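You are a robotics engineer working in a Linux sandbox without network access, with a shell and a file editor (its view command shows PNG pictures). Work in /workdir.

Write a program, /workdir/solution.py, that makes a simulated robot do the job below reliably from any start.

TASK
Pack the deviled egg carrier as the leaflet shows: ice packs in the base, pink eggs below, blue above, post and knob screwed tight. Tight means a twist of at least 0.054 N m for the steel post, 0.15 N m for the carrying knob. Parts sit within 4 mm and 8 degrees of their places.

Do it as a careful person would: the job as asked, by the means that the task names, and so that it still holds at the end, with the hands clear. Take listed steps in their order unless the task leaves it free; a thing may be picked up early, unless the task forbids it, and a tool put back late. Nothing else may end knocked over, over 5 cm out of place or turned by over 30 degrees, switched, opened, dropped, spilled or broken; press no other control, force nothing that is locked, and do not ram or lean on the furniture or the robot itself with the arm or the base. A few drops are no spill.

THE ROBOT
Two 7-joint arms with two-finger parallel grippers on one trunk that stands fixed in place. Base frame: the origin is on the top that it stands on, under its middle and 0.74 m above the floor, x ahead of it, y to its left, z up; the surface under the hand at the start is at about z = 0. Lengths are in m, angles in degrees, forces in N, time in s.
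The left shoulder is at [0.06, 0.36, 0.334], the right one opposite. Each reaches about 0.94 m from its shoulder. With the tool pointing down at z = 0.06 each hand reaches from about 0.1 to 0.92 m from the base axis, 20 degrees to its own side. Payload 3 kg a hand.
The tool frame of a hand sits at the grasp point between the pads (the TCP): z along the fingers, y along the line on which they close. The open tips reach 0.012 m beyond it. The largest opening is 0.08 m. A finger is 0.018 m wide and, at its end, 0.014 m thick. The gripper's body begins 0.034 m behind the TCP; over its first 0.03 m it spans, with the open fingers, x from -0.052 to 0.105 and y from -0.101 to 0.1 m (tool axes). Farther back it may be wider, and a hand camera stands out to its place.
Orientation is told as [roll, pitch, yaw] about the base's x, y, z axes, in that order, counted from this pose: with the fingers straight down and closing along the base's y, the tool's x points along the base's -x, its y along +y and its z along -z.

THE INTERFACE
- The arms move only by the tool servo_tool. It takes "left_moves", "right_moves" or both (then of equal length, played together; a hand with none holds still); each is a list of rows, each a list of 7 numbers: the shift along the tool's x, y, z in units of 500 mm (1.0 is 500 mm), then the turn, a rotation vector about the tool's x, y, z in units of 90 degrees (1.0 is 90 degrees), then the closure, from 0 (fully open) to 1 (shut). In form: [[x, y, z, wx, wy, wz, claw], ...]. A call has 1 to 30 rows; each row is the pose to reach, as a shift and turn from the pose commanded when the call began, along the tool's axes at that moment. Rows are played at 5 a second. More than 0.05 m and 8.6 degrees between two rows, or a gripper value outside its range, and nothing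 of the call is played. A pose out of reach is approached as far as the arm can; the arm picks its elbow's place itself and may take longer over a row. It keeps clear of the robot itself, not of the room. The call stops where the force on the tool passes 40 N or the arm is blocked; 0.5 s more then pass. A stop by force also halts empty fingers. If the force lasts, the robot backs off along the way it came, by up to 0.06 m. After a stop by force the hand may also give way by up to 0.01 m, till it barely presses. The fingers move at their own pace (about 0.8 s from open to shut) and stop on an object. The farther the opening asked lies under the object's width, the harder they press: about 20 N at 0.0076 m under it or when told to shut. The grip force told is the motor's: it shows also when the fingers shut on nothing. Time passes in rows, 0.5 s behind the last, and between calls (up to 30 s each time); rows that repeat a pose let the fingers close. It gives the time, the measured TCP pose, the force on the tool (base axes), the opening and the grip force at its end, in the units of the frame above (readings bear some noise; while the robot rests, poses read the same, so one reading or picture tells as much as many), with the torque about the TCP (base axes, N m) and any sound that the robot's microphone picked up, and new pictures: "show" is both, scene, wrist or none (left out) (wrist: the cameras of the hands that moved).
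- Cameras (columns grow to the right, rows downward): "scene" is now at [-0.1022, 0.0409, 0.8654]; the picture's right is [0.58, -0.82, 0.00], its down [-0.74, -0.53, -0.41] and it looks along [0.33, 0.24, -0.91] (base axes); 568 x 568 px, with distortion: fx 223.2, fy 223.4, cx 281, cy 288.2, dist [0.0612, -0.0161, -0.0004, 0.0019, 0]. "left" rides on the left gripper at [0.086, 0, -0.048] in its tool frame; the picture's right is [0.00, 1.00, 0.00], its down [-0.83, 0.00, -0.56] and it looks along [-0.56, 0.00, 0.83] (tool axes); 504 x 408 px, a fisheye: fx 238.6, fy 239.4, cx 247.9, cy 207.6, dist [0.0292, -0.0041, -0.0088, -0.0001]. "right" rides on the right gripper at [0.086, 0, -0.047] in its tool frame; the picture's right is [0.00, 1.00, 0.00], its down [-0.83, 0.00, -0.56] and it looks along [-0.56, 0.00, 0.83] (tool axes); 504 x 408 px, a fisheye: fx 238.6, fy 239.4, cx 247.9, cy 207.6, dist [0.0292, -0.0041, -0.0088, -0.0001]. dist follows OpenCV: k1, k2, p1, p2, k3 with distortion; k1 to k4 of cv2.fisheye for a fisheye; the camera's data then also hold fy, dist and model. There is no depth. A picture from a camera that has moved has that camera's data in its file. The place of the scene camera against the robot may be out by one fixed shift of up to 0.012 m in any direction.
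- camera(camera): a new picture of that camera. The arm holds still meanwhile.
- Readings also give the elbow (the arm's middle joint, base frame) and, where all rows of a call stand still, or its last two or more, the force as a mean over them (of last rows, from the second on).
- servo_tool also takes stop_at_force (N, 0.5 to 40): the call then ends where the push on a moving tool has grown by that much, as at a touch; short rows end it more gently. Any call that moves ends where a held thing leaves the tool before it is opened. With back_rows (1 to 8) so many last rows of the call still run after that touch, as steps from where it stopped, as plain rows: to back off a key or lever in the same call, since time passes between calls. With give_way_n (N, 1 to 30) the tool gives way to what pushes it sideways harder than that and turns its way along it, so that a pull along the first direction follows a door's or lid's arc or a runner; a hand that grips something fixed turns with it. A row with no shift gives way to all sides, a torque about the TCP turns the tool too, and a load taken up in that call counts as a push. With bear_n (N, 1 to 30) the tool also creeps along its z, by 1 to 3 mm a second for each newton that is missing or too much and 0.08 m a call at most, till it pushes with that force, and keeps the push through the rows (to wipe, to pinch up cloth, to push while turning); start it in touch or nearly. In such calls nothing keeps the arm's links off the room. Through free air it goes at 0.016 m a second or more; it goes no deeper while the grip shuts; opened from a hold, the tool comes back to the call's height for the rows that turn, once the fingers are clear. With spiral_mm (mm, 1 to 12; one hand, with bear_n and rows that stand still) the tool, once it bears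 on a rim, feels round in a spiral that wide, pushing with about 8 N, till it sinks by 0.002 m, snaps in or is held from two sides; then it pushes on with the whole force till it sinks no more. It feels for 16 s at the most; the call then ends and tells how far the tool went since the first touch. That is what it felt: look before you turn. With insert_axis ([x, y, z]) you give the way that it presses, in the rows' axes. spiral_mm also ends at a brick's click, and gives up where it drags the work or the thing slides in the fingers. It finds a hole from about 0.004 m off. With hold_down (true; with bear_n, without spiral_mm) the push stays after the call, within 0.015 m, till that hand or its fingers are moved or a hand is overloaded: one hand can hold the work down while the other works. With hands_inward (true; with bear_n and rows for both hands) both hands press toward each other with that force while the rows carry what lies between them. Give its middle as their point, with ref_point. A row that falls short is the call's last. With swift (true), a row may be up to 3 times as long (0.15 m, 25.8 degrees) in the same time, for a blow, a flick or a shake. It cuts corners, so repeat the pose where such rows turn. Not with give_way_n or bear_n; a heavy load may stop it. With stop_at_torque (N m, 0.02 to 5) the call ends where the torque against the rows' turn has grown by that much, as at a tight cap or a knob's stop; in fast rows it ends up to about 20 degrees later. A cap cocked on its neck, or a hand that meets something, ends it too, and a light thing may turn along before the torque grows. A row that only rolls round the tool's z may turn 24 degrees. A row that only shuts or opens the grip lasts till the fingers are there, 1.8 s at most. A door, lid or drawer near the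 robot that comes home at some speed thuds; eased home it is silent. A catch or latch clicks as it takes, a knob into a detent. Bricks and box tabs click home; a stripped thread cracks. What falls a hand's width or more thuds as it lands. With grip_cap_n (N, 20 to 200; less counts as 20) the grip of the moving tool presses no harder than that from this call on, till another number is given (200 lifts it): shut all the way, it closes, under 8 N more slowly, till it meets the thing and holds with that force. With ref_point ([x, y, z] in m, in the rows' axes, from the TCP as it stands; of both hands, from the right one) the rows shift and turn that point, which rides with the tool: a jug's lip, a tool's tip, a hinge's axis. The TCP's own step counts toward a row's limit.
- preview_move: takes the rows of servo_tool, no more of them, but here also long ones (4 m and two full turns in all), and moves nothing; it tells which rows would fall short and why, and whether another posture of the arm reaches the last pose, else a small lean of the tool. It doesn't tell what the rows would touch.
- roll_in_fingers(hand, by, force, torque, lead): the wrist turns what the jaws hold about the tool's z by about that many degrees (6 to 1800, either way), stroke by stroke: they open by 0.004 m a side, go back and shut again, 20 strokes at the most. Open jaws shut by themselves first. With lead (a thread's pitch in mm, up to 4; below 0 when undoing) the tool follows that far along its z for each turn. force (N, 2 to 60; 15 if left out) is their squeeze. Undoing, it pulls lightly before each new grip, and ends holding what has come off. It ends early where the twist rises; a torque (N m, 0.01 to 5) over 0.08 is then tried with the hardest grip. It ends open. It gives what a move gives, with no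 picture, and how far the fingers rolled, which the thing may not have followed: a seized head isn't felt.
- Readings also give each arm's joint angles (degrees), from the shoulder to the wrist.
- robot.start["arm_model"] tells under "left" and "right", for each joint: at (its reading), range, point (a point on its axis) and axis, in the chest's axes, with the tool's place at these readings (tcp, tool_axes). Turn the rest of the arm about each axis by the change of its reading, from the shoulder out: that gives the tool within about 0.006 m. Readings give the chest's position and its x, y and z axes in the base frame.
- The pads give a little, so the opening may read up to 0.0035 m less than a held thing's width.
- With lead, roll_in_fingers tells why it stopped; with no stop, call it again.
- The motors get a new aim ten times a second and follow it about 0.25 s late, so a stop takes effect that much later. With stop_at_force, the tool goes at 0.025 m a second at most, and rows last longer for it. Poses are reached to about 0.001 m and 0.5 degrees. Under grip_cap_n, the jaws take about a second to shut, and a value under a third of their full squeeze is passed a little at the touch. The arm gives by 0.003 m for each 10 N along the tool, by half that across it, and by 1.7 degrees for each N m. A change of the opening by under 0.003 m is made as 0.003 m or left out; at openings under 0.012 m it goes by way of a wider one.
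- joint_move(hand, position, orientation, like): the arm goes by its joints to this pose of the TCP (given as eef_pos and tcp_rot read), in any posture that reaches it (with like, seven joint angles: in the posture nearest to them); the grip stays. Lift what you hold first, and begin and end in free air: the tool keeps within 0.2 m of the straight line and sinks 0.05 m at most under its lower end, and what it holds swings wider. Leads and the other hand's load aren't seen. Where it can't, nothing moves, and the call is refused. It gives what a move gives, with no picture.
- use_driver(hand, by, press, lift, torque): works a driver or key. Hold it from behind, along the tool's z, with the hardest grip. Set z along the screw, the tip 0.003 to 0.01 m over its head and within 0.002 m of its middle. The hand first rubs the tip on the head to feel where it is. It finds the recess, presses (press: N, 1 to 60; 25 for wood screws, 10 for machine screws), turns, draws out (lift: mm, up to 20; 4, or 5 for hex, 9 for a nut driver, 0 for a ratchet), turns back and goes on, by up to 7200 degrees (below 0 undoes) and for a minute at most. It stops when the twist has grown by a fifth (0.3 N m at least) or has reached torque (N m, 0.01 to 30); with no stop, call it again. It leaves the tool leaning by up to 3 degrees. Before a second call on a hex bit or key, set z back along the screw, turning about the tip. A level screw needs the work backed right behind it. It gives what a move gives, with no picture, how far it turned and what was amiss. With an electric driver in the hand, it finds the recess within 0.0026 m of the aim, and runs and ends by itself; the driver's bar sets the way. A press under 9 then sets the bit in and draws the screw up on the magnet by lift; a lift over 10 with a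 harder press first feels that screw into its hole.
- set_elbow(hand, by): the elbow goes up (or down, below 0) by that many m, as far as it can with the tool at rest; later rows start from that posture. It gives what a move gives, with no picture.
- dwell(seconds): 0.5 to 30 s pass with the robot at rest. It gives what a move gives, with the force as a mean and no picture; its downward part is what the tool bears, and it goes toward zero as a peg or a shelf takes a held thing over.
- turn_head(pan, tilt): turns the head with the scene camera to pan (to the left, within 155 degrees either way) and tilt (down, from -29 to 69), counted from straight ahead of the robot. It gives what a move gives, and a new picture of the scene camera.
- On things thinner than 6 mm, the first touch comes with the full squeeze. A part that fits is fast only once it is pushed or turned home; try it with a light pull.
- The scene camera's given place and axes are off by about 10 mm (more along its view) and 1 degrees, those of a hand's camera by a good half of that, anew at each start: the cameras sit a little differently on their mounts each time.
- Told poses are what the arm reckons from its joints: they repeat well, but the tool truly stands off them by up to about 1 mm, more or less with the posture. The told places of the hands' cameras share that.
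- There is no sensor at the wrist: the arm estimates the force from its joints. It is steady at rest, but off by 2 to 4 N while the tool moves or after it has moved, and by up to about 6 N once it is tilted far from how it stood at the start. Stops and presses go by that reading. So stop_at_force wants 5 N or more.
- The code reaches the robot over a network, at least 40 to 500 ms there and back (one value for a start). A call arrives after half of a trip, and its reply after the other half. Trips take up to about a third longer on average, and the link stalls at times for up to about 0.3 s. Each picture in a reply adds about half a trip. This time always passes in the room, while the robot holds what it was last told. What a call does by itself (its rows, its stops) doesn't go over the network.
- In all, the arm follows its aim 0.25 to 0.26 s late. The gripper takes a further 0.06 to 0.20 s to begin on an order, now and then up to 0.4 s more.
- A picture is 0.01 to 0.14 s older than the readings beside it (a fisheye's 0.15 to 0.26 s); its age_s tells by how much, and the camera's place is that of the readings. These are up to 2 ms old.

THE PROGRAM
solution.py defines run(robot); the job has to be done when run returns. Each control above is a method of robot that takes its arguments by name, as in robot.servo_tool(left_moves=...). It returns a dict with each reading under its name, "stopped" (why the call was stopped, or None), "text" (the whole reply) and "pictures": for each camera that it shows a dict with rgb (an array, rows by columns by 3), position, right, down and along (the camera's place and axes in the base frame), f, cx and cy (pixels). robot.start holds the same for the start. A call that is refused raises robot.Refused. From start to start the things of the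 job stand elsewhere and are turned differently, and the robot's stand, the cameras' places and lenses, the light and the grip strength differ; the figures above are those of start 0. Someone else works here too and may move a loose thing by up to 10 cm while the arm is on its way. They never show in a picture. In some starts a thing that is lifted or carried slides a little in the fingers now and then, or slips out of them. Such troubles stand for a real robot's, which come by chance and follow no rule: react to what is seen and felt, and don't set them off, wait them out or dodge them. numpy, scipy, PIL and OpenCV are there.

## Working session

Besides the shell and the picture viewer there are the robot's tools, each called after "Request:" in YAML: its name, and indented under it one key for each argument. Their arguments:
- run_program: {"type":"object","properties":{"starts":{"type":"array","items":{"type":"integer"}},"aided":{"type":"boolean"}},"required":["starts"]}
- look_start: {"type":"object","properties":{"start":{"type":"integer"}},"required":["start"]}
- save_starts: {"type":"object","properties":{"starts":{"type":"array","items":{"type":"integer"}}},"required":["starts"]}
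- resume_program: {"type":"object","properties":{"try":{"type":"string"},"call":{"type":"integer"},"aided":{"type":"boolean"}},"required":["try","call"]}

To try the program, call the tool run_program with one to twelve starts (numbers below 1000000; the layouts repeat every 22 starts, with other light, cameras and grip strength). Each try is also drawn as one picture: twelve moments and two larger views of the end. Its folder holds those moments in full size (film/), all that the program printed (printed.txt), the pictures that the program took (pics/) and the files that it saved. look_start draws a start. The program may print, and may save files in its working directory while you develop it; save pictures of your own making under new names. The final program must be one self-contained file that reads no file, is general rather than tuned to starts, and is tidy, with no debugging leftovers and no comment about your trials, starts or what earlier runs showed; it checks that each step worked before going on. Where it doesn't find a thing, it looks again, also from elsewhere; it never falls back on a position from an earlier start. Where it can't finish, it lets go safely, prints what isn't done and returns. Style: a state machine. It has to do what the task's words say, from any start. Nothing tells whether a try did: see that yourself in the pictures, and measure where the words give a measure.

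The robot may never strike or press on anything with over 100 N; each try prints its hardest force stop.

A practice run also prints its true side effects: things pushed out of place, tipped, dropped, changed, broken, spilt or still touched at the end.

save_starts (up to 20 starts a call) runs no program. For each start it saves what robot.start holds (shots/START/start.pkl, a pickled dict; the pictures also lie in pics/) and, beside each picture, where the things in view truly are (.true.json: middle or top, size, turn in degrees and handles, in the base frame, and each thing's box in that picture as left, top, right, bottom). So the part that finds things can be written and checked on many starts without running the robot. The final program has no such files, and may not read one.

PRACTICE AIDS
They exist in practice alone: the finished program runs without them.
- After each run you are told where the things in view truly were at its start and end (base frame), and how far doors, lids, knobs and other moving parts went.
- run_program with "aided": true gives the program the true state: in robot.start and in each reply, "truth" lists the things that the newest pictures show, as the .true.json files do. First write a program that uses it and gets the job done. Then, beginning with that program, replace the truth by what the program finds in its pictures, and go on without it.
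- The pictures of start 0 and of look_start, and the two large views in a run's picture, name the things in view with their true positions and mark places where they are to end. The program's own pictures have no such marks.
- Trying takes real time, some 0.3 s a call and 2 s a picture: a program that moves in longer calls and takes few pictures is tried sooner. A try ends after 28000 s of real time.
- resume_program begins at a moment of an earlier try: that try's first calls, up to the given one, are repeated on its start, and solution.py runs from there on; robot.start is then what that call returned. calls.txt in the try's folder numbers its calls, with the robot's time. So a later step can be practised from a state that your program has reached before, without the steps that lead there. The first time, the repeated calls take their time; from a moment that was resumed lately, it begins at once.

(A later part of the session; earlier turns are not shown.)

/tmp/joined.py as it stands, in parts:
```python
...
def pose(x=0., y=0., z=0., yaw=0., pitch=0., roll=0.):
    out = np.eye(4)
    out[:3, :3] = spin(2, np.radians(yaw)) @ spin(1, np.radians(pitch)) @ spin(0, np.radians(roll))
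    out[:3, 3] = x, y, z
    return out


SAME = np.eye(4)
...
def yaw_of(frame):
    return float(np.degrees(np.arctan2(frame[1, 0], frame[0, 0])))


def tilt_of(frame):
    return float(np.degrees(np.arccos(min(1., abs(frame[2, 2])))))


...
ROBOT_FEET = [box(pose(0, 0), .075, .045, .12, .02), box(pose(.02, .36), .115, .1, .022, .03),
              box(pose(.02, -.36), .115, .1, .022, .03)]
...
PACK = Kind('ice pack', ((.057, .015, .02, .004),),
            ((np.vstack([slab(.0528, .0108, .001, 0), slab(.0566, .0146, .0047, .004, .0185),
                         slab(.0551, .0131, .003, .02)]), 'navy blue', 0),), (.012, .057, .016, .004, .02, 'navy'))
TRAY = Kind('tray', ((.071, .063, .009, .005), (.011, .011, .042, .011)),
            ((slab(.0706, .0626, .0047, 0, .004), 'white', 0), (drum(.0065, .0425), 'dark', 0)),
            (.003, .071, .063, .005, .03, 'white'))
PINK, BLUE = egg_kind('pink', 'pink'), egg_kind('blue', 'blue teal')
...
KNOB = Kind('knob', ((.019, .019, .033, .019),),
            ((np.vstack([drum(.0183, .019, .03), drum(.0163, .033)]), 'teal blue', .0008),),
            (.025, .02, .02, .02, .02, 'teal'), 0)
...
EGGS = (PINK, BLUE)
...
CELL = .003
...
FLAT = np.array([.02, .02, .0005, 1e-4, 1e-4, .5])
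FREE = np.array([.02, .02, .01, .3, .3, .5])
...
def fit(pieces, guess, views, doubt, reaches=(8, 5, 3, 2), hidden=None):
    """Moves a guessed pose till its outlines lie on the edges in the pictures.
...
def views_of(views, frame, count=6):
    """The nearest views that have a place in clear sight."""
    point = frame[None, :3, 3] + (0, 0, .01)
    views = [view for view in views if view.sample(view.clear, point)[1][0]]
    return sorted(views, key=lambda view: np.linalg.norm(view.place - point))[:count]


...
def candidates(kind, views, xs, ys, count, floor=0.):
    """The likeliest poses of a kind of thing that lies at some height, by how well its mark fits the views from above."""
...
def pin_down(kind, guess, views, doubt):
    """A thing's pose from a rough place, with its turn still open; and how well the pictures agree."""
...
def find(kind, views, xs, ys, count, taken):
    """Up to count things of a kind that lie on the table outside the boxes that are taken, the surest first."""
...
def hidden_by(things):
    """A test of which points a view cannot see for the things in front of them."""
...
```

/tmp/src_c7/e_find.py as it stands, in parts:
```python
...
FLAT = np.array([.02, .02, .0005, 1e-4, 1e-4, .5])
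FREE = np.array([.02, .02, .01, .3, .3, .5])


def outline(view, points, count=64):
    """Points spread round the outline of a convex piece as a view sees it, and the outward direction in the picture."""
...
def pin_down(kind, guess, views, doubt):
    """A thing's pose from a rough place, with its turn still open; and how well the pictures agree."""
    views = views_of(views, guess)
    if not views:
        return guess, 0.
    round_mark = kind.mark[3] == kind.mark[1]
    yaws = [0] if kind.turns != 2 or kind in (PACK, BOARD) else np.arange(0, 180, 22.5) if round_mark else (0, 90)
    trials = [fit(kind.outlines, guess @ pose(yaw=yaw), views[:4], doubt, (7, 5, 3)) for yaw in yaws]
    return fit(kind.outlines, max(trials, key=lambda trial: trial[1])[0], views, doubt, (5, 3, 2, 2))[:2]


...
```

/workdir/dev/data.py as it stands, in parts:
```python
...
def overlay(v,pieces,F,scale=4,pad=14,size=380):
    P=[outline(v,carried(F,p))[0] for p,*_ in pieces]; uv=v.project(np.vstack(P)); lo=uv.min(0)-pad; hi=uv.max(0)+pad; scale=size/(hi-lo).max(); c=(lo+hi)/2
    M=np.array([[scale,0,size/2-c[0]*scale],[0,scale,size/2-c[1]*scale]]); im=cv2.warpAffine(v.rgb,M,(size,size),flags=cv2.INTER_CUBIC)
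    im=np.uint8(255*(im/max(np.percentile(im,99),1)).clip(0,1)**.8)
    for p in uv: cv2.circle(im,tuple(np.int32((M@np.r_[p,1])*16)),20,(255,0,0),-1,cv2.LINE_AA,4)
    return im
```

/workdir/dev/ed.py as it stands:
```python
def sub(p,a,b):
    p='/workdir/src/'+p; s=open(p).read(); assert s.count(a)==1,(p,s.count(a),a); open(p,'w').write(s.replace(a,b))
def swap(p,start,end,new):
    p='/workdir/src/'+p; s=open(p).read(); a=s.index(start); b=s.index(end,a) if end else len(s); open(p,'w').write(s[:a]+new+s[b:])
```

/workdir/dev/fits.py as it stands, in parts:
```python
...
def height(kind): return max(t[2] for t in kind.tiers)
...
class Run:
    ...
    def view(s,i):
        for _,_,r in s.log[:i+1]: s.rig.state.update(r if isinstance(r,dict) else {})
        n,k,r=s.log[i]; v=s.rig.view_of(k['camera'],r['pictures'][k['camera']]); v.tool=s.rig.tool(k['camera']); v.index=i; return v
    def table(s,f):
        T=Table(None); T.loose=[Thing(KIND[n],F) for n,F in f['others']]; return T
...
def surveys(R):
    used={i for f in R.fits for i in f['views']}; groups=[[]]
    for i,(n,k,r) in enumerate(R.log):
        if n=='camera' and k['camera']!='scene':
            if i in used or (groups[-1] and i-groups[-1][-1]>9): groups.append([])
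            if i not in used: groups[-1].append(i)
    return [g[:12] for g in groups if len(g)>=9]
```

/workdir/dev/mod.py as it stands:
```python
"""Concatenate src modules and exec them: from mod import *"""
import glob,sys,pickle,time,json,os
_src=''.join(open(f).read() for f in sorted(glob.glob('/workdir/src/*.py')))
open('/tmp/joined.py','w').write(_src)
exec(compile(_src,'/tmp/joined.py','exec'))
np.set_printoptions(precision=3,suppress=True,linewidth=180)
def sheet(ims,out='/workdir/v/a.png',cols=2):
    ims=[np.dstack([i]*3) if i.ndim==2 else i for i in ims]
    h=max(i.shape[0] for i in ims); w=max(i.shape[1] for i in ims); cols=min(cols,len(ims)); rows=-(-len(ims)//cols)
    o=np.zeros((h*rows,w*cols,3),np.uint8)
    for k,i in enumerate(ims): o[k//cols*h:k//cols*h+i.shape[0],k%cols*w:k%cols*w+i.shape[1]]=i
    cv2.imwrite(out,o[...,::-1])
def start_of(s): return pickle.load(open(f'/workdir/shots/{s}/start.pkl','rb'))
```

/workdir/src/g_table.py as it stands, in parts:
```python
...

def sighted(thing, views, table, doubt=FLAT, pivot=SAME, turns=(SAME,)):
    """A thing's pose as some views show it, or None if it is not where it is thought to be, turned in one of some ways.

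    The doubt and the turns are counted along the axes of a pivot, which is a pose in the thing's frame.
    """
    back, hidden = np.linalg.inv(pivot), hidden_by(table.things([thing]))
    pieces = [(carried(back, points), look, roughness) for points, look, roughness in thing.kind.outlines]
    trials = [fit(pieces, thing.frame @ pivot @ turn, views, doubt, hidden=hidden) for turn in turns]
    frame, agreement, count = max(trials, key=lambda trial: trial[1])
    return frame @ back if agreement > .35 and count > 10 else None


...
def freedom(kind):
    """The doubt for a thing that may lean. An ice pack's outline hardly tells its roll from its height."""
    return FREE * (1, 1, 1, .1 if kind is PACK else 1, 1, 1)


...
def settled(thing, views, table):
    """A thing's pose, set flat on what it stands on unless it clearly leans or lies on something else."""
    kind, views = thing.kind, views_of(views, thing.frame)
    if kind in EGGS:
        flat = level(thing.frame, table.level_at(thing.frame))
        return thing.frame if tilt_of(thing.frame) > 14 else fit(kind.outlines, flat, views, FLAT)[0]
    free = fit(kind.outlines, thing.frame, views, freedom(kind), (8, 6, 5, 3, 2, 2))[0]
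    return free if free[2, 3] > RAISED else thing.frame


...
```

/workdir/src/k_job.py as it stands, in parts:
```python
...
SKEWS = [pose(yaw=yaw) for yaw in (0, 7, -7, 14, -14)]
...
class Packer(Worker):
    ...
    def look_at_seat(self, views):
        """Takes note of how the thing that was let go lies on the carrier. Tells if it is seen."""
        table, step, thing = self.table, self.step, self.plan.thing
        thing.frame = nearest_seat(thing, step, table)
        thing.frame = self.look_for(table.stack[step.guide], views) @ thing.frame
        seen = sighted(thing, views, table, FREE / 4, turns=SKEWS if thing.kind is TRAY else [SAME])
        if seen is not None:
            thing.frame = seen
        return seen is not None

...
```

```bash
cd /workdir && cat dev/t_fall.py; cat > dev/t_lean.py <<'E'
import sys; sys.path.insert(0,'/workdir/dev')
from fits import *
M=pose(z=.016)
LEANS=[SAME]+[M@t@np.linalg.inv(M) for t in (pose(roll=30),pose(roll=-30),pose(pitch=20),pose(pitch=-20))]
worst=[]
for d in sorted(sum((glob.glob('/workdir/runs/'+p) for p in sys.argv[1].split(',')),[])):
    R=Run(os.path.basename(d))
    for f in R.fits:
        if None in f['views'] or 'egg' not in f['kind'] or f['state']=='in_hand': continue
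        kind=KIND[f['kind']]; views=[R.view(i) for i in f['views']]; doubt=f['args'][0]; hidden=hidden_by(R.table(f).loose)
        T=[fit(kind.outlines,f['guess'],views,doubt,hidden=hidden)]
        if T[0][1]>.88: continue
        T+=[fit(kind.outlines,f['guess']@t,views,FREE/4,hidden=hidden) for t in LEANS]
        print(d[-12:],f['state'],f['views'],'guess t%.0f'%tilt_of(f['guess']),' '.join('%.2f/t%.0f'%(a,tilt_of(F)) for F,a,n in T))
E
timeout 500 python3 dev/t_lean.py '052_*,049_*,044_*'
```

```text
"""t_fall.py RUNS: the stock after the last look round of a drop probe, against the truth"""
import sys; sys.path.insert(0,'/workdir/dev')
from fits import *
import mod
def setup(name):
    R=Run(name); idx=[i for i,(n,k,r) in enumerate(R.log) if n=='camera']; last=max(i for i in idx if R.log[i][1]['camera']=='scene')
    views=[R.view(i) for i in idx if i>last+1][-12:]; T={}
    for v in views:
        for t in R.log[v.index][2].get('truth') or []: T[(t['name'],tuple(np.round(t['centre'],2)))]=t
    w=pickle.load(open(f'/workdir/worlds/{int(name.split("start")[1])%22}.pkl','rb')); tb=Table(w['walls']); tb.stack=[Thing(BASE,w['things'][0][1])]
    return views,tb,list(T.values())
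def report(tb,T):
    for t in T:
        k=KINDS.get(t['name'])
        if k is None or k in (BOARD,BLOCK,POST): continue
        L=[(np.linalg.norm(e[:3]),e) for th in tb.things() if th.kind is k for e in [err(k,th.frame,t)]]
        d,e=min(L,key=lambda x:x[0]) if L else (99,None)
        if d>3.5 or t['tilt']>3 or e[4]>3 or t['foot_top_z'][0]>.012: print('    ',k.name,t['centre'],'tilt',t['tilt'],fmt(e) if d<30 else 'MISSING')
if __name__=='__main__':
  for name in sys.argv[1:]:
    views,tb,T=setup(name); t=time.time(); missing=take_stock(views,tb); print(name,len(views),[k.name for k in missing],round(time.time()-t,1))
    if len(sys.argv)>1 and 'find_fallen' not in take_stock.__code__.co_names:
      xs, ys = np.arange(-.05, tb.walls[0], CELL), np.arange(-.55, tb.walls[1], CELL)
      for k in missing:
        while k is not BASE and sum(x.kind is k for x in tb.things())<STOCK[k]:
            th=find_fallen(k,views,tb,xs,ys); print('  fallen',k.name,th and th.frame[:3,3],round(time.time()-t,1))
            if not th: break
            tb.loose.append(th)
    report(tb,T)
s/044_start1 take [154] guess t0 0.77/t0 0.85/t2 0.41/t29 0.35/t29 0.58/t18 0.47/t11
s/044_start1 look_at_seat [167] guess t0 0.87/t1 0.87/t1 0.44/t29 0.43/t28 0.55/t16 0.50/t15
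s/044_start1 take [217] guess t0 0.87/t0 0.95/t1 0.67/t28 0.83/t28 0.70/t19 0.81/t19
s/044_start1 take [356] guess t0 0.58/t0 0.69/t2 0.43/t29 0.42/t30 0.37/t15 0.31/t18
s/044_start1 look_at_seat [372] guess t0 0.85/t1 0.85/t1 0.54/t30 0.64/t29 0.46/t19 0.53/t16
/044_start13 take [444] guess t0 0.60/t0 0.79/t3 0.46/t29 0.38/t29 0.54/t7 0.63/t20
/044_start13 look_at_seat [460] guess t0 0.70/t1 0.70/t1 0.48/t28 0.50/t30 0.64/t18 0.58/t14
/044_start17 take [171] guess t0 0.86/t0 0.96/t2 0.51/t29 0.40/t28 0.55/t9 0.73/t19
/044_start17 put [186] guess t0 0.84/t0 0.94/t2 0.48/t29 0.54/t29 0.55/t17 0.62/t13
/044_start18 take [241] guess t0 0.78/t0 0.84/t0 0.74/t27 0.84/t27 0.65/t20 0.65/t20
s/044_start2 look_at_seat [270] guess t0 0.85/t1 0.85/t1 0.78/t26 0.83/t26 0.61/t18 0.55/t18
/044_start20 look_at_seat [355] guess t0 0.85/t1 0.85/t1 0.77/t26 0.81/t27 0.71/t19 0.64/t20
s/044_start3 look_at_seat [250] guess t0 0.87/t0 0.87/t0 0.59/t28 0.70/t30 0.58/t17 0.73/t20
s/044_start5 take [241] guess t0 0.00/t0 0.00/t0 0.00/t30 0.00/t30 0.00/t20 0.00/t20
s/044_start5 look_at_seat [365] guess t0 0.87/t2 0.87/t2 0.66/t26 0.61/t26 0.75/t17 0.42/t20
s/044_start8 take [97] guess t0 0.85/t0 0.97/t0 0.68/t28 0.65/t28 0.82/t20 0.65/t18
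049_start358 look_at_seat [357] guess t0 0.84/t0 0.84/t0 0.76/t26 0.69/t26 0.47/t16 0.61/t18
049_start358 take [360] guess t0 0.83/t0 0.96/t2 0.51/t30 0.57/t29 0.54/t14 0.60/t14
049_start381 take [124] guess t0 0.67/t0 0.64/t2 0.40/t29 0.40/t30 0.39/t19 0.41/t17
049_start381 put [139] guess t0 0.64/t0 0.70/t1 0.32/t30 0.43/t30 0.36/t18 0.38/t17
049_start381 take [321] guess t0 0.86/t0 0.96/t2 0.62/t27 0.47/t29 0.50/t19 0.66/t16
049_start405 take [233] guess t0 0.87/t0 0.95/t2 0.44/t30 0.43/t27 0.62/t5 0.61/t19
049_start405 look_at_seat [247] guess t0 0.87/t2 0.87/t2 0.45/t29 0.50/t26 0.63/t17 0.51/t18
049_start405 take [375] guess t0 0.88/t0 0.93/t2 0.67/t30 0.54/t29 0.55/t17 0.63/t15
049_start428 take [310] guess t0 0.00/t0 0.00/t0 0.00/t30 0.00/t30 0.00/t20 0.00/t20
049_start428 take [359] guess t0 0.86/t0 0.96/t2 0.51/t30 0.60/t29 0.56/t14 0.69/t13
049_start474 take [113] guess t39 0.83/t38 0.83/t38 0.55/t10 0.56/t69 0.47/t40 0.55/t43
049_start474 put [130] guess t0 0.71/t0 0.70/t2 0.40/t29 0.49/t31 0.33/t17 0.45/t20
049_start474 take [410] guess t0 0.85/t0 0.92/t1 0.66/t28 0.77/t27 0.80/t20 0.73/t19
052_start499 look_at_seat [194] guess t0 0.85/t1 0.85/t1 0.79/t26 0.73/t26 0.58/t18 0.59/t19
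052_start499 look_at_seat [354] guess t0 0.86/t3 0.86/t3 0.69/t25 0.75/t26 0.64/t17 0.35/t19
052_start549 look_at_seat [426, 428, 430] guess t0 0.70/t2 0.70/t2 0.60/t30 0.44/t28 0.62/t15 0.60/t17
052_start613 take [237] guess t0 0.88/t0 0.93/t2 0.67/t26 0.64/t27 0.68/t16 0.61/t19
052_start613 take [274] guess t30 0.68/t29 0.68/t29 0.83/t8 0.74/t59 0.68/t29 0.52/t40
052_start613 look_at_seat [290] guess t0 0.86/t1 0.86/t1 0.71/t26 0.79/t30 0.69/t20 0.64/t19
052_start613 take [420] guess t0 0.74/t0 0.90/t4 0.48/t29 0.54/t30 0.52/t17 0.51/t17
052_start613 take [461] guess t0 0.83/t0 0.95/t0 0.76/t28 0.60/t27 0.75/t19 0.67/t19
052_start641 take [235] guess t0 0.43/t0 0.36/t0 0.23/t30 0.43/t29 0.25/t19 0.34/t19
052_start641 take [238] guess t0 0.36/t0 0.36/t0 0.32/t30 0.49/t29 0.31/t19 0.29/t19
052_start641 look_at_seat [254] guess t0 0.53/t1 0.53/t1 0.76/t30 0.53/t30 0.52/t19 0.44/t18
052_start641 look_at_seat [254, 256, 258] guess t0 0.59/t1 0.59/t1 0.86/t31 0.50/t30 0.53/t18 0.51/t18
052_start641 take [265] guess t1 0.51/t1 0.52/t1 0.79/t30 0.35/t30 0.41/t19 0.52/t19
052_start641 take [452] guess t0 0.88/t0 0.98/t2 0.63/t26 0.62/t25 0.51/t19 0.73/t16
052_start641 take [488] guess t15 0.85/t9 0.85/t9 0.51/t23 0.33/t40 0.55/t33 0.89/t8
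```

```bash
cd /workdir && cat > dev/t_lean2.py <<'E'
import sys; sys.path.insert(0,'/workdir/dev')
from fits import *
M=pose(z=.016); rot=lambda **k: M@pose(**k)@np.linalg.inv(M)
rows=[]
for d in sorted(sum((glob.glob('/workdir/runs/'+p) for p in sys.argv[1].split(',')),[])):
    R=Run(os.path.basename(d))
    for f in R.fits:
        if None in f['views'] or 'egg' not in f['kind'] or f['state']!='look_at_seat' or ('641' in d and f['views'][0]==254): continue
        kind=KIND[f['kind']]; views=[R.view(i) for i in f['views']]; hidden=hidden_by(R.table(f).loose); row=[]
        for doubt in (FREE/4,FREE*(.25,.25,.25,1,1,.25)):
            for t in (SAME,rot(roll=12),rot(roll=-12),rot(pitch=12),rot(pitch=-12),rot(roll=28),rot(roll=-28)):
                F,a,n=fit(kind.outlines,f['guess']@t,views,doubt,hidden=hidden); row+=[tilt_of(F),a]
        rows.append(row)
rows=np.array(rows).reshape(len(rows),2,7,2); np.set_printoptions(precision=2,suppress=True,linewidth=150)
for k in (0,1):
    print('doubt',k); print('tilt pct 10/50/90/100\n',np.percentile(rows[:,k,:,0],(10,50,90,100),axis=0)); adv=rows[:,k,:,1]-rows[:,k,:1,1]
    print('advantage of those that stay over 6 deg',np.where(rows[:,k,:,0]>6,adv,-1).max(0))
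E
timeout 500 python3 dev/t_lean2.py '052_*,049_*'
```

```text
doubt 0
tilt pct 10/50/90/100
 [[ 0.16  8.77  9.49  5.6   4.8  23.87 24.06]
 [ 0.49 10.51 10.47  8.03  7.57 25.21 25.29]
 [ 1.68 11.46 11.41 10.76 10.79 27.32 27.74]
 [ 3.15 12.77 12.3  12.22 11.91 29.29 29.39]]
advantage of those that stay over 6 deg [-1.    0.11  0.04 -0.01 -0.01 -0.03 -0.05]
doubt 1
tilt pct 10/50/90/100
 [[ 0.49  1.99  2.03  1.13  0.74  4.65  7.24]
 [ 1.6   5.43  5.13  2.34  2.18 11.54 11.2 ]
 [ 3.36  8.07  8.54  6.91  6.23 15.49 15.87]
 [ 9.7  15.08 12.73 11.92 10.4  34.57 36.33]]
advantage of those that stay over 6 deg [0.   0.04 0.03 0.   0.02 0.06 0.03]
```

```bash
cd /workdir && cat > /tmp/t.py <<'E'
import sys; sys.path.insert(0,'/workdir/dev')
from fits import *
R=Run('052_start641'); g=surveys(R)[1]; views=[R.view(i) for i in g]
xs, ys = np.arange(-.05, .7, CELL), np.arange(-.55, 1, CELL)
guess=min((c for c,_ in candidates(PINK,views,xs,ys,8)),key=lambda c:np.hypot(c[0,3]-.467,c[1,3]-.716)); print(guess[:3,3]); V=views_of(views,guess); print([v.index for v in V])
M=pose(z=.016); rot=lambda **k: M@pose(**k)@np.linalg.inv(M)
for roll in (0,30,-30):
    T=[fit(PINK.outlines,guess@pose(yaw=y)@rot(roll=roll),V[:4],FREE,(7,5,3)) for y in np.arange(0,180,22.5)]
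    print(roll,' '.join('%.2f/t%.0f/y%.0f'%(a,tilt_of(F),yaw_of(F)) for F,a,n in T))
F=pin_down(PINK,guess,views,FREE); print(F[1],tilt_of(F[0]))
for reaches in ((5,3,2,2),(7,5,5,3,3,2,2)):
    G=fit(PINK.outlines,F[0],V,FREE,reaches); print(G[1],tilt_of(G[0]))
R=Run('052_start499'); views=[R.view(i) for i in surveys(R)[0]]
for f,a in [(find(KNOB,views,xs,ys,1,ROBOT_FEET)[0],0)]:
    V=views_of(views,f); print('knob flat',f[:3,3],fit(KNOB.outlines,f,V,FLAT)[1:], 'free',fit(KNOB.outlines,f,V,FREE,(8,6,5,3,2,2))[1:])
R=Run('052_start549'); 
for R,i in ((R,426),(Run('052_start641'),254)):
  for f in R.fits:
    if f['views'][0]==i and 'egg' in f['kind']:
        F,a,n=fit(KIND[f['kind']].outlines,f['guess'],[R.view(i) for i in f['views']],FREE*(.25,.25,.25,1,1,.25),hidden=hidden_by(R.table(f).loose)); print(f['views'],tilt_of(F),a,((F-f['guess'])[:3,3]*1000).round(1))
E
python3 /tmp/t.py
```

```text
[0.463 0.719 0.   ]
[74, 76, 72, 78]
0 0.48/t11/y5 0.50/t5/y16 0.48/t7/y28 0.47/t5/y42 0.36/t13/y76 0.37/t10/y113 0.46/t2/y148 0.44/t8/y172
30 0.44/t23/y1 0.39/t21/y10 0.41/t16/y20 0.35/t16/y46 0.31/t26/y88 0.36/t51/y121 0.57/t46/y172 0.67/t39/y-173
-30 0.67/t39/y10 0.66/t38/y14 0.54/t28/y31 0.44/t25/y52 0.39/t29/y78 0.38/t29/y111 0.40/t28/y134 0.43/t27/y159
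0.5169491525423728 9.936997041586196
0.5172413793103449 13.7730673991263
0.5304347826086957 16.11480568798283
knob flat [ 0.206  0.188 -0.   ] (0.6811594202898551, 138) free (0.7910447761194029, 134)
[426] 2.686160983472343 0.9532710280373832 [-4.4 -0.   0.2]
[426, 428, 430] 6.6976105302244395 0.7188755020080321 [-1.7 -2.1 -2.5]
[254] 6.290166870407374 0.5420560747663551 [-2.4 -0.5 -0.6]
[254, 256, 258] 27.547079348451522 0.8609022556390977 [-12.5   0.7   3.1]
```

```bash
cd /workdir && cat > /tmp/t.py <<'E'
import sys; sys.path.insert(0,'/workdir/dev')
from fits import *
R=Run('052_start549'); ims=[]
for f in R.fits:
    if f['views']==[426,428,430] and 'egg' in f['kind']:
        V=[R.view(i) for i in f['views']]
        F,a,n=fit(KIND[f['kind']].outlines,f['guess'],V,FREE*(.25,.25,.25,1,1,.25),hidden=hidden_by(R.table(f).loose))
        ims=[overlay(v,BLUE.outlines,G,pad=30,size=450) for G in (f['guess'],F) for v in V]
sheet(ims,cols=3)
E
python3 /tmp/t.py; python3 dev/calls.py 052_start549 424 431 | cut -c1-120
```

```text
424 752 servo l 4r [0, 0, -30] w61  p [305.3, 46.1, 116.4] [0.4, 55.0, -0.9] F [-1.4, 2.8, 0.6] w61.0 g0.1  
425 753 joint l  p [342.2, 45.7, 142.3] [0.5, 55.0, -0.8] F [-0.3, 1.7, 1.1] w61.0 g0.2  
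426 cam
427 756 joint l  p [231.0, 105.6, 167.3] [0.3, 4.9, -45.5] F [1.1, 1.5, 0.4] w61.0 g0.1  
428 cam
429 761 joint l  p [267.6, 68.3, 166.4] [0.0, 4.7, 134.5] F [-0.6, 1.6, 1.7] w61.0 g0.1  
430 cam
431 766 joint l  p [420.0, 329.9, 600.4] [0.2, -0.1, 0.0] F [1.4, -0.4, 0.3] w61.0 g0.1  
```

View /workdir/v/a.png

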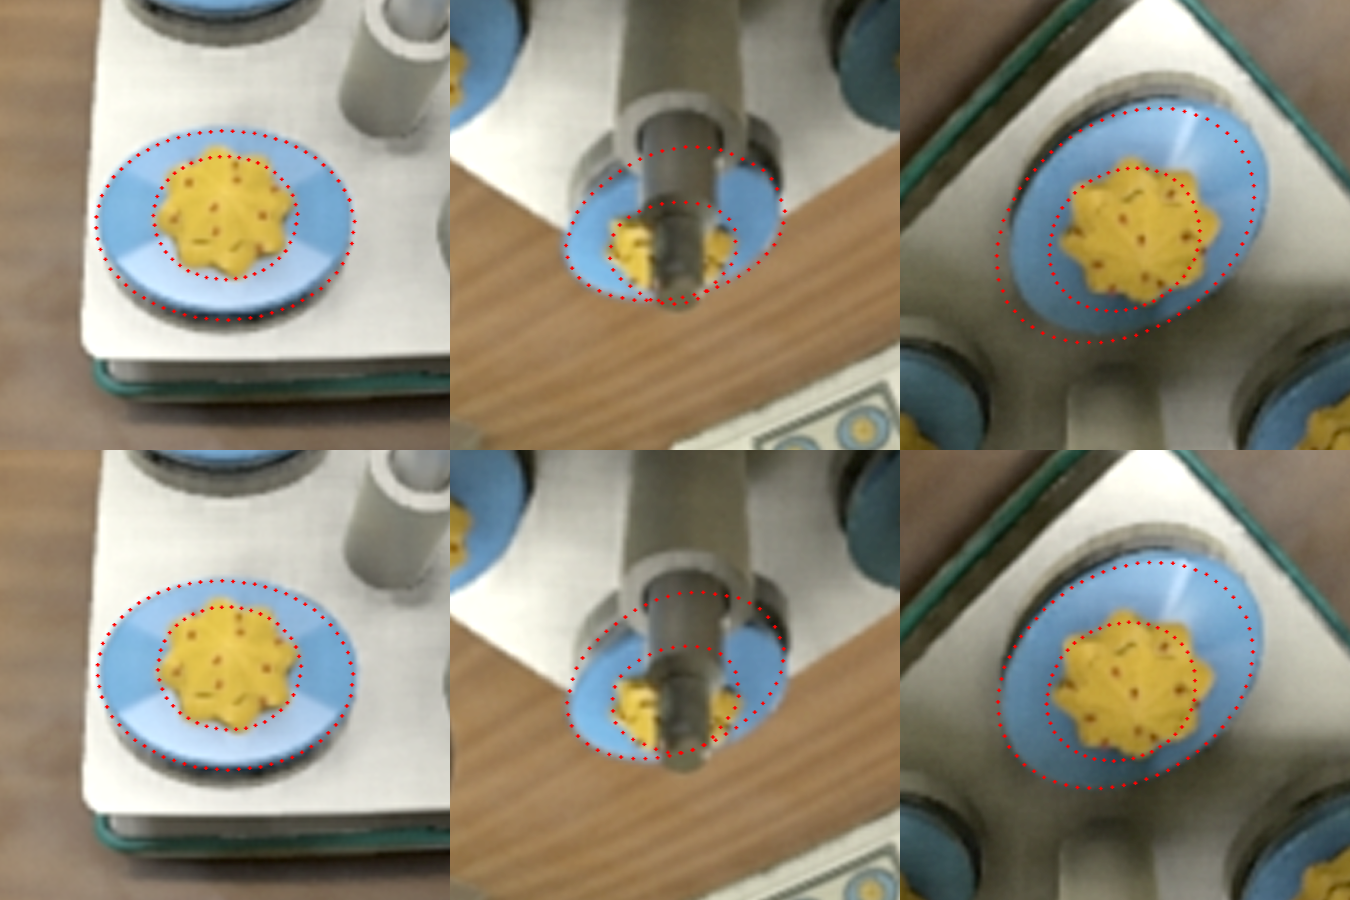

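```bash
cd /workdir && python3 - <<'E'
import sys; sys.path.insert(0,'dev')
from ed import *
sub('e_find.py','''FREE = np.array([.02, .02, .01, .3, .3, .5])
''','''FREE = np.array([.02, .02, .01, .3, .3, .5])
# An egg lies flat, or leans to either side on an edge.
EGG_LEANS = [pose(z=.016, roll=roll) @ pose(z=-.016) for roll in (0, 30, -30)]
''')
sub('e_find.py','''    trials = [fit(kind.outlines, guess @ pose(yaw=yaw), views[:4], doubt, (7, 5, 3)) for yaw in yaws]
    return fit(kind.outlines, max(trials, key=lambda trial: trial[1])[0], views, doubt, (5, 3, 2, 2))[:2]
''','''    best = guess, 0.
    for lean in EGG_LEANS if kind in EGGS else [SAME]:
        if best[1] < .6:
            trials = [fit(kind.outlines, guess @ pose(yaw=yaw) @ lean, views[:4], doubt, (7, 5, 3)) for yaw in yaws]
            best = max([best] + trials, key=lambda trial: trial[1])
    return fit(kind.outlines, best[0], views, doubt, (5, 3, 2, 2))[:2]
''')
sub('g_table.py','''def sighted(thing, views, table, doubt=FLAT, pivot=SAME, turns=(SAME,)):''','''def sighted(thing, views, table, doubt=FLAT, pivot=SAME, turns=(SAME,), least=.35):''')
sub('g_table.py','''    return frame @ back if agreement > .35 and count > 10 else None''','''    return frame @ back if agreement > least and count > 10 else None''')
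sub('g_table.py','''    """The doubt for a thing that may lean. An ice pack's outline hardly tells its roll from its height."""
    return FREE * (1, 1, 1, .1 if kind is PACK else 1, 1, 1)
''','''    """The doubt for a thing that may lean. Outlines hardly tell an ice pack's roll, or any tilt of the knob."""
    return FREE * (1, 1, 1, .1 if kind in (PACK, KNOB) else 1, .1 if kind is KNOB else 1, 1)
''')
sub('g_table.py','tilt_of(thing.frame) > 14 else','tilt_of(thing.frame) > 18 else')
sub('k_job.py','''        seen = sighted(thing, views, table, FREE / 4, turns=SKEWS if thing.kind is TRAY else [SAME])
''','''        doubt = FREE / ((4, 4, 4, 1, 1, 4) if thing.kind in EGGS else 4)
        seen = sighted(thing, views, table, doubt, turns=SKEWS if thing.kind is TRAY else [SAME],
                       least=.7 if len(views) == 1 else .35)
''')
E
./build.sh; (timeout 550 python3 dev/t_tilt.py '052_*' > v/t1.txt & timeout 550 python3 dev/t_tilt.py '049_*,044_start[23]*' > v/t2.txt; wait; cat v/t1.txt v/t2.txt)
```

```text
2391 solution.py
052_start334 4 4 7s [] pink [167, 641, 6] t39 a0.71
052_start499 15 4 7s [] 
052_start499 15 74 7s [] 
052_start522 16 4 7s [] pink [474, 759, 0] t0 a0.72
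052_start522 16 391 5s [] blue [376, 569, 9] t0 a0.75
052_start549 21 4 7s [] 
052_start549 21 153 6s [] blue [99, 160, 0] t0 a0.70
052_start557 7 4 6s [] pink [417, 254, 8] t47 a0.80
052_start557 7 55 6s [] pink [417, 253, 8] t47 a0.85
052_start557 7 92 6s [] pink [418, 253, 7] t45 a0.88
052_start557 7 365 4s [] 
052_start586 14 4 7s [] 
052_start586 14 237 6s [] 
052_start613 19 4 7s [] blue [379, 756, 0] t0 a0.71 | blue [543, 722, 0] t0 a0.68
052_start613 19 208 6s [] pink [413, 544, 4] t30 a0.77 | blue [545, 721, 0] t0 a0.73
052_start613 19 393 5s [] 
052_start641 3 4 6s [] pink [465, 705, 7] t38 a0.69 | blue [438, 546, 7] t41 a0.79
052_start641 3 72 7s [] pink [462, 705, 12] t40 a0.65 | blue [438, 545, 6] t37 a0.73
052_start641 3 287 10s [] pink [364, 422, 35] t23 a0.84
044_start2 2 4 8s [] pink [522, 770, 0] t0 a0.74
044_start2 2 61 8s [] 
044_start2 2 119 8s [] 
044_start2 2 153 7s [] 
044_start20 20 4 7s [] pink [213, 777, 8] t35 a0.76 | blue [536, 849, 0] t0 a0.67
044_start3 3 3 7s [] pink [467, 706, 8] t39 a0.61 | blue [438, 546, 8] t41 a0.78
049_start334 4 4 7s [] pink [167, 641, 5] t38 a0.70
049_start334 4 53 7s [] pink [169, 641, 8] t40 a0.71
049_start334 4 130 7s [] pink [166, 641, 5] t38 a0.65
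049_start334 4 173 7s [] pink [167, 641, 5] t38 a0.66
049_start358 6 4 7s [] blue [534, 807, 0] t0 a0.68
049_start381 7 3 6s [] pink [417, 253, 8] t47 a0.78
049_start405 9 3 6s [] blue [415, 250, 5] t34 a0.85
049_start428 10 4 7s [] blue [608, 710, 0] t0 a0.63
049_start428 10 312 4s [] blue [607, 710, 0] t0 a0.64
049_start451 11 4 7s [] 
049_start451 11 91 7s [] 
049_start474 12 4 7s [] blue [471, 447, 6] t38 a0.81
```

```bash
cd /workdir; ls; wc -l src/*.py; cat build.sh; ls runs | tail -20
```

```text
build.sh
dev
pics
runs
shots
show_truth.py
solution.py
src
start0
up.py
v
worlds
   209 src/a_arm.py
   162 src/b_room.py
   136 src/c_view.py
    65 src/d_parts.py
   247 src/e_find.py
   136 src/f_rig.py
   161 src/g_table.py
   366 src/h_plan.py
   157 src/i_steps.py
   289 src/j_work.py
   382 src/k_job.py
  2310 total
#!/bin/sh
cd /workdir; if [ "$1" = final ]; then cat src/*.py > solution.py; else cat src/*.py dev/rec.py > solution.py; fi; python3 -m pyflakes solution.py 2>/dev/null; python3 -c "import ast;ast.parse(open('solution.py').read())"; wc -l solution.py
050_start21
050_start4
050_start6
050_start9
051_start1
051_start10
051_start15
051_start16
051_start21
051_start334
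051_start4
051_start6
052_start334
052_start499
052_start522
052_start549
052_start557
052_start586
052_start613
052_start641
```

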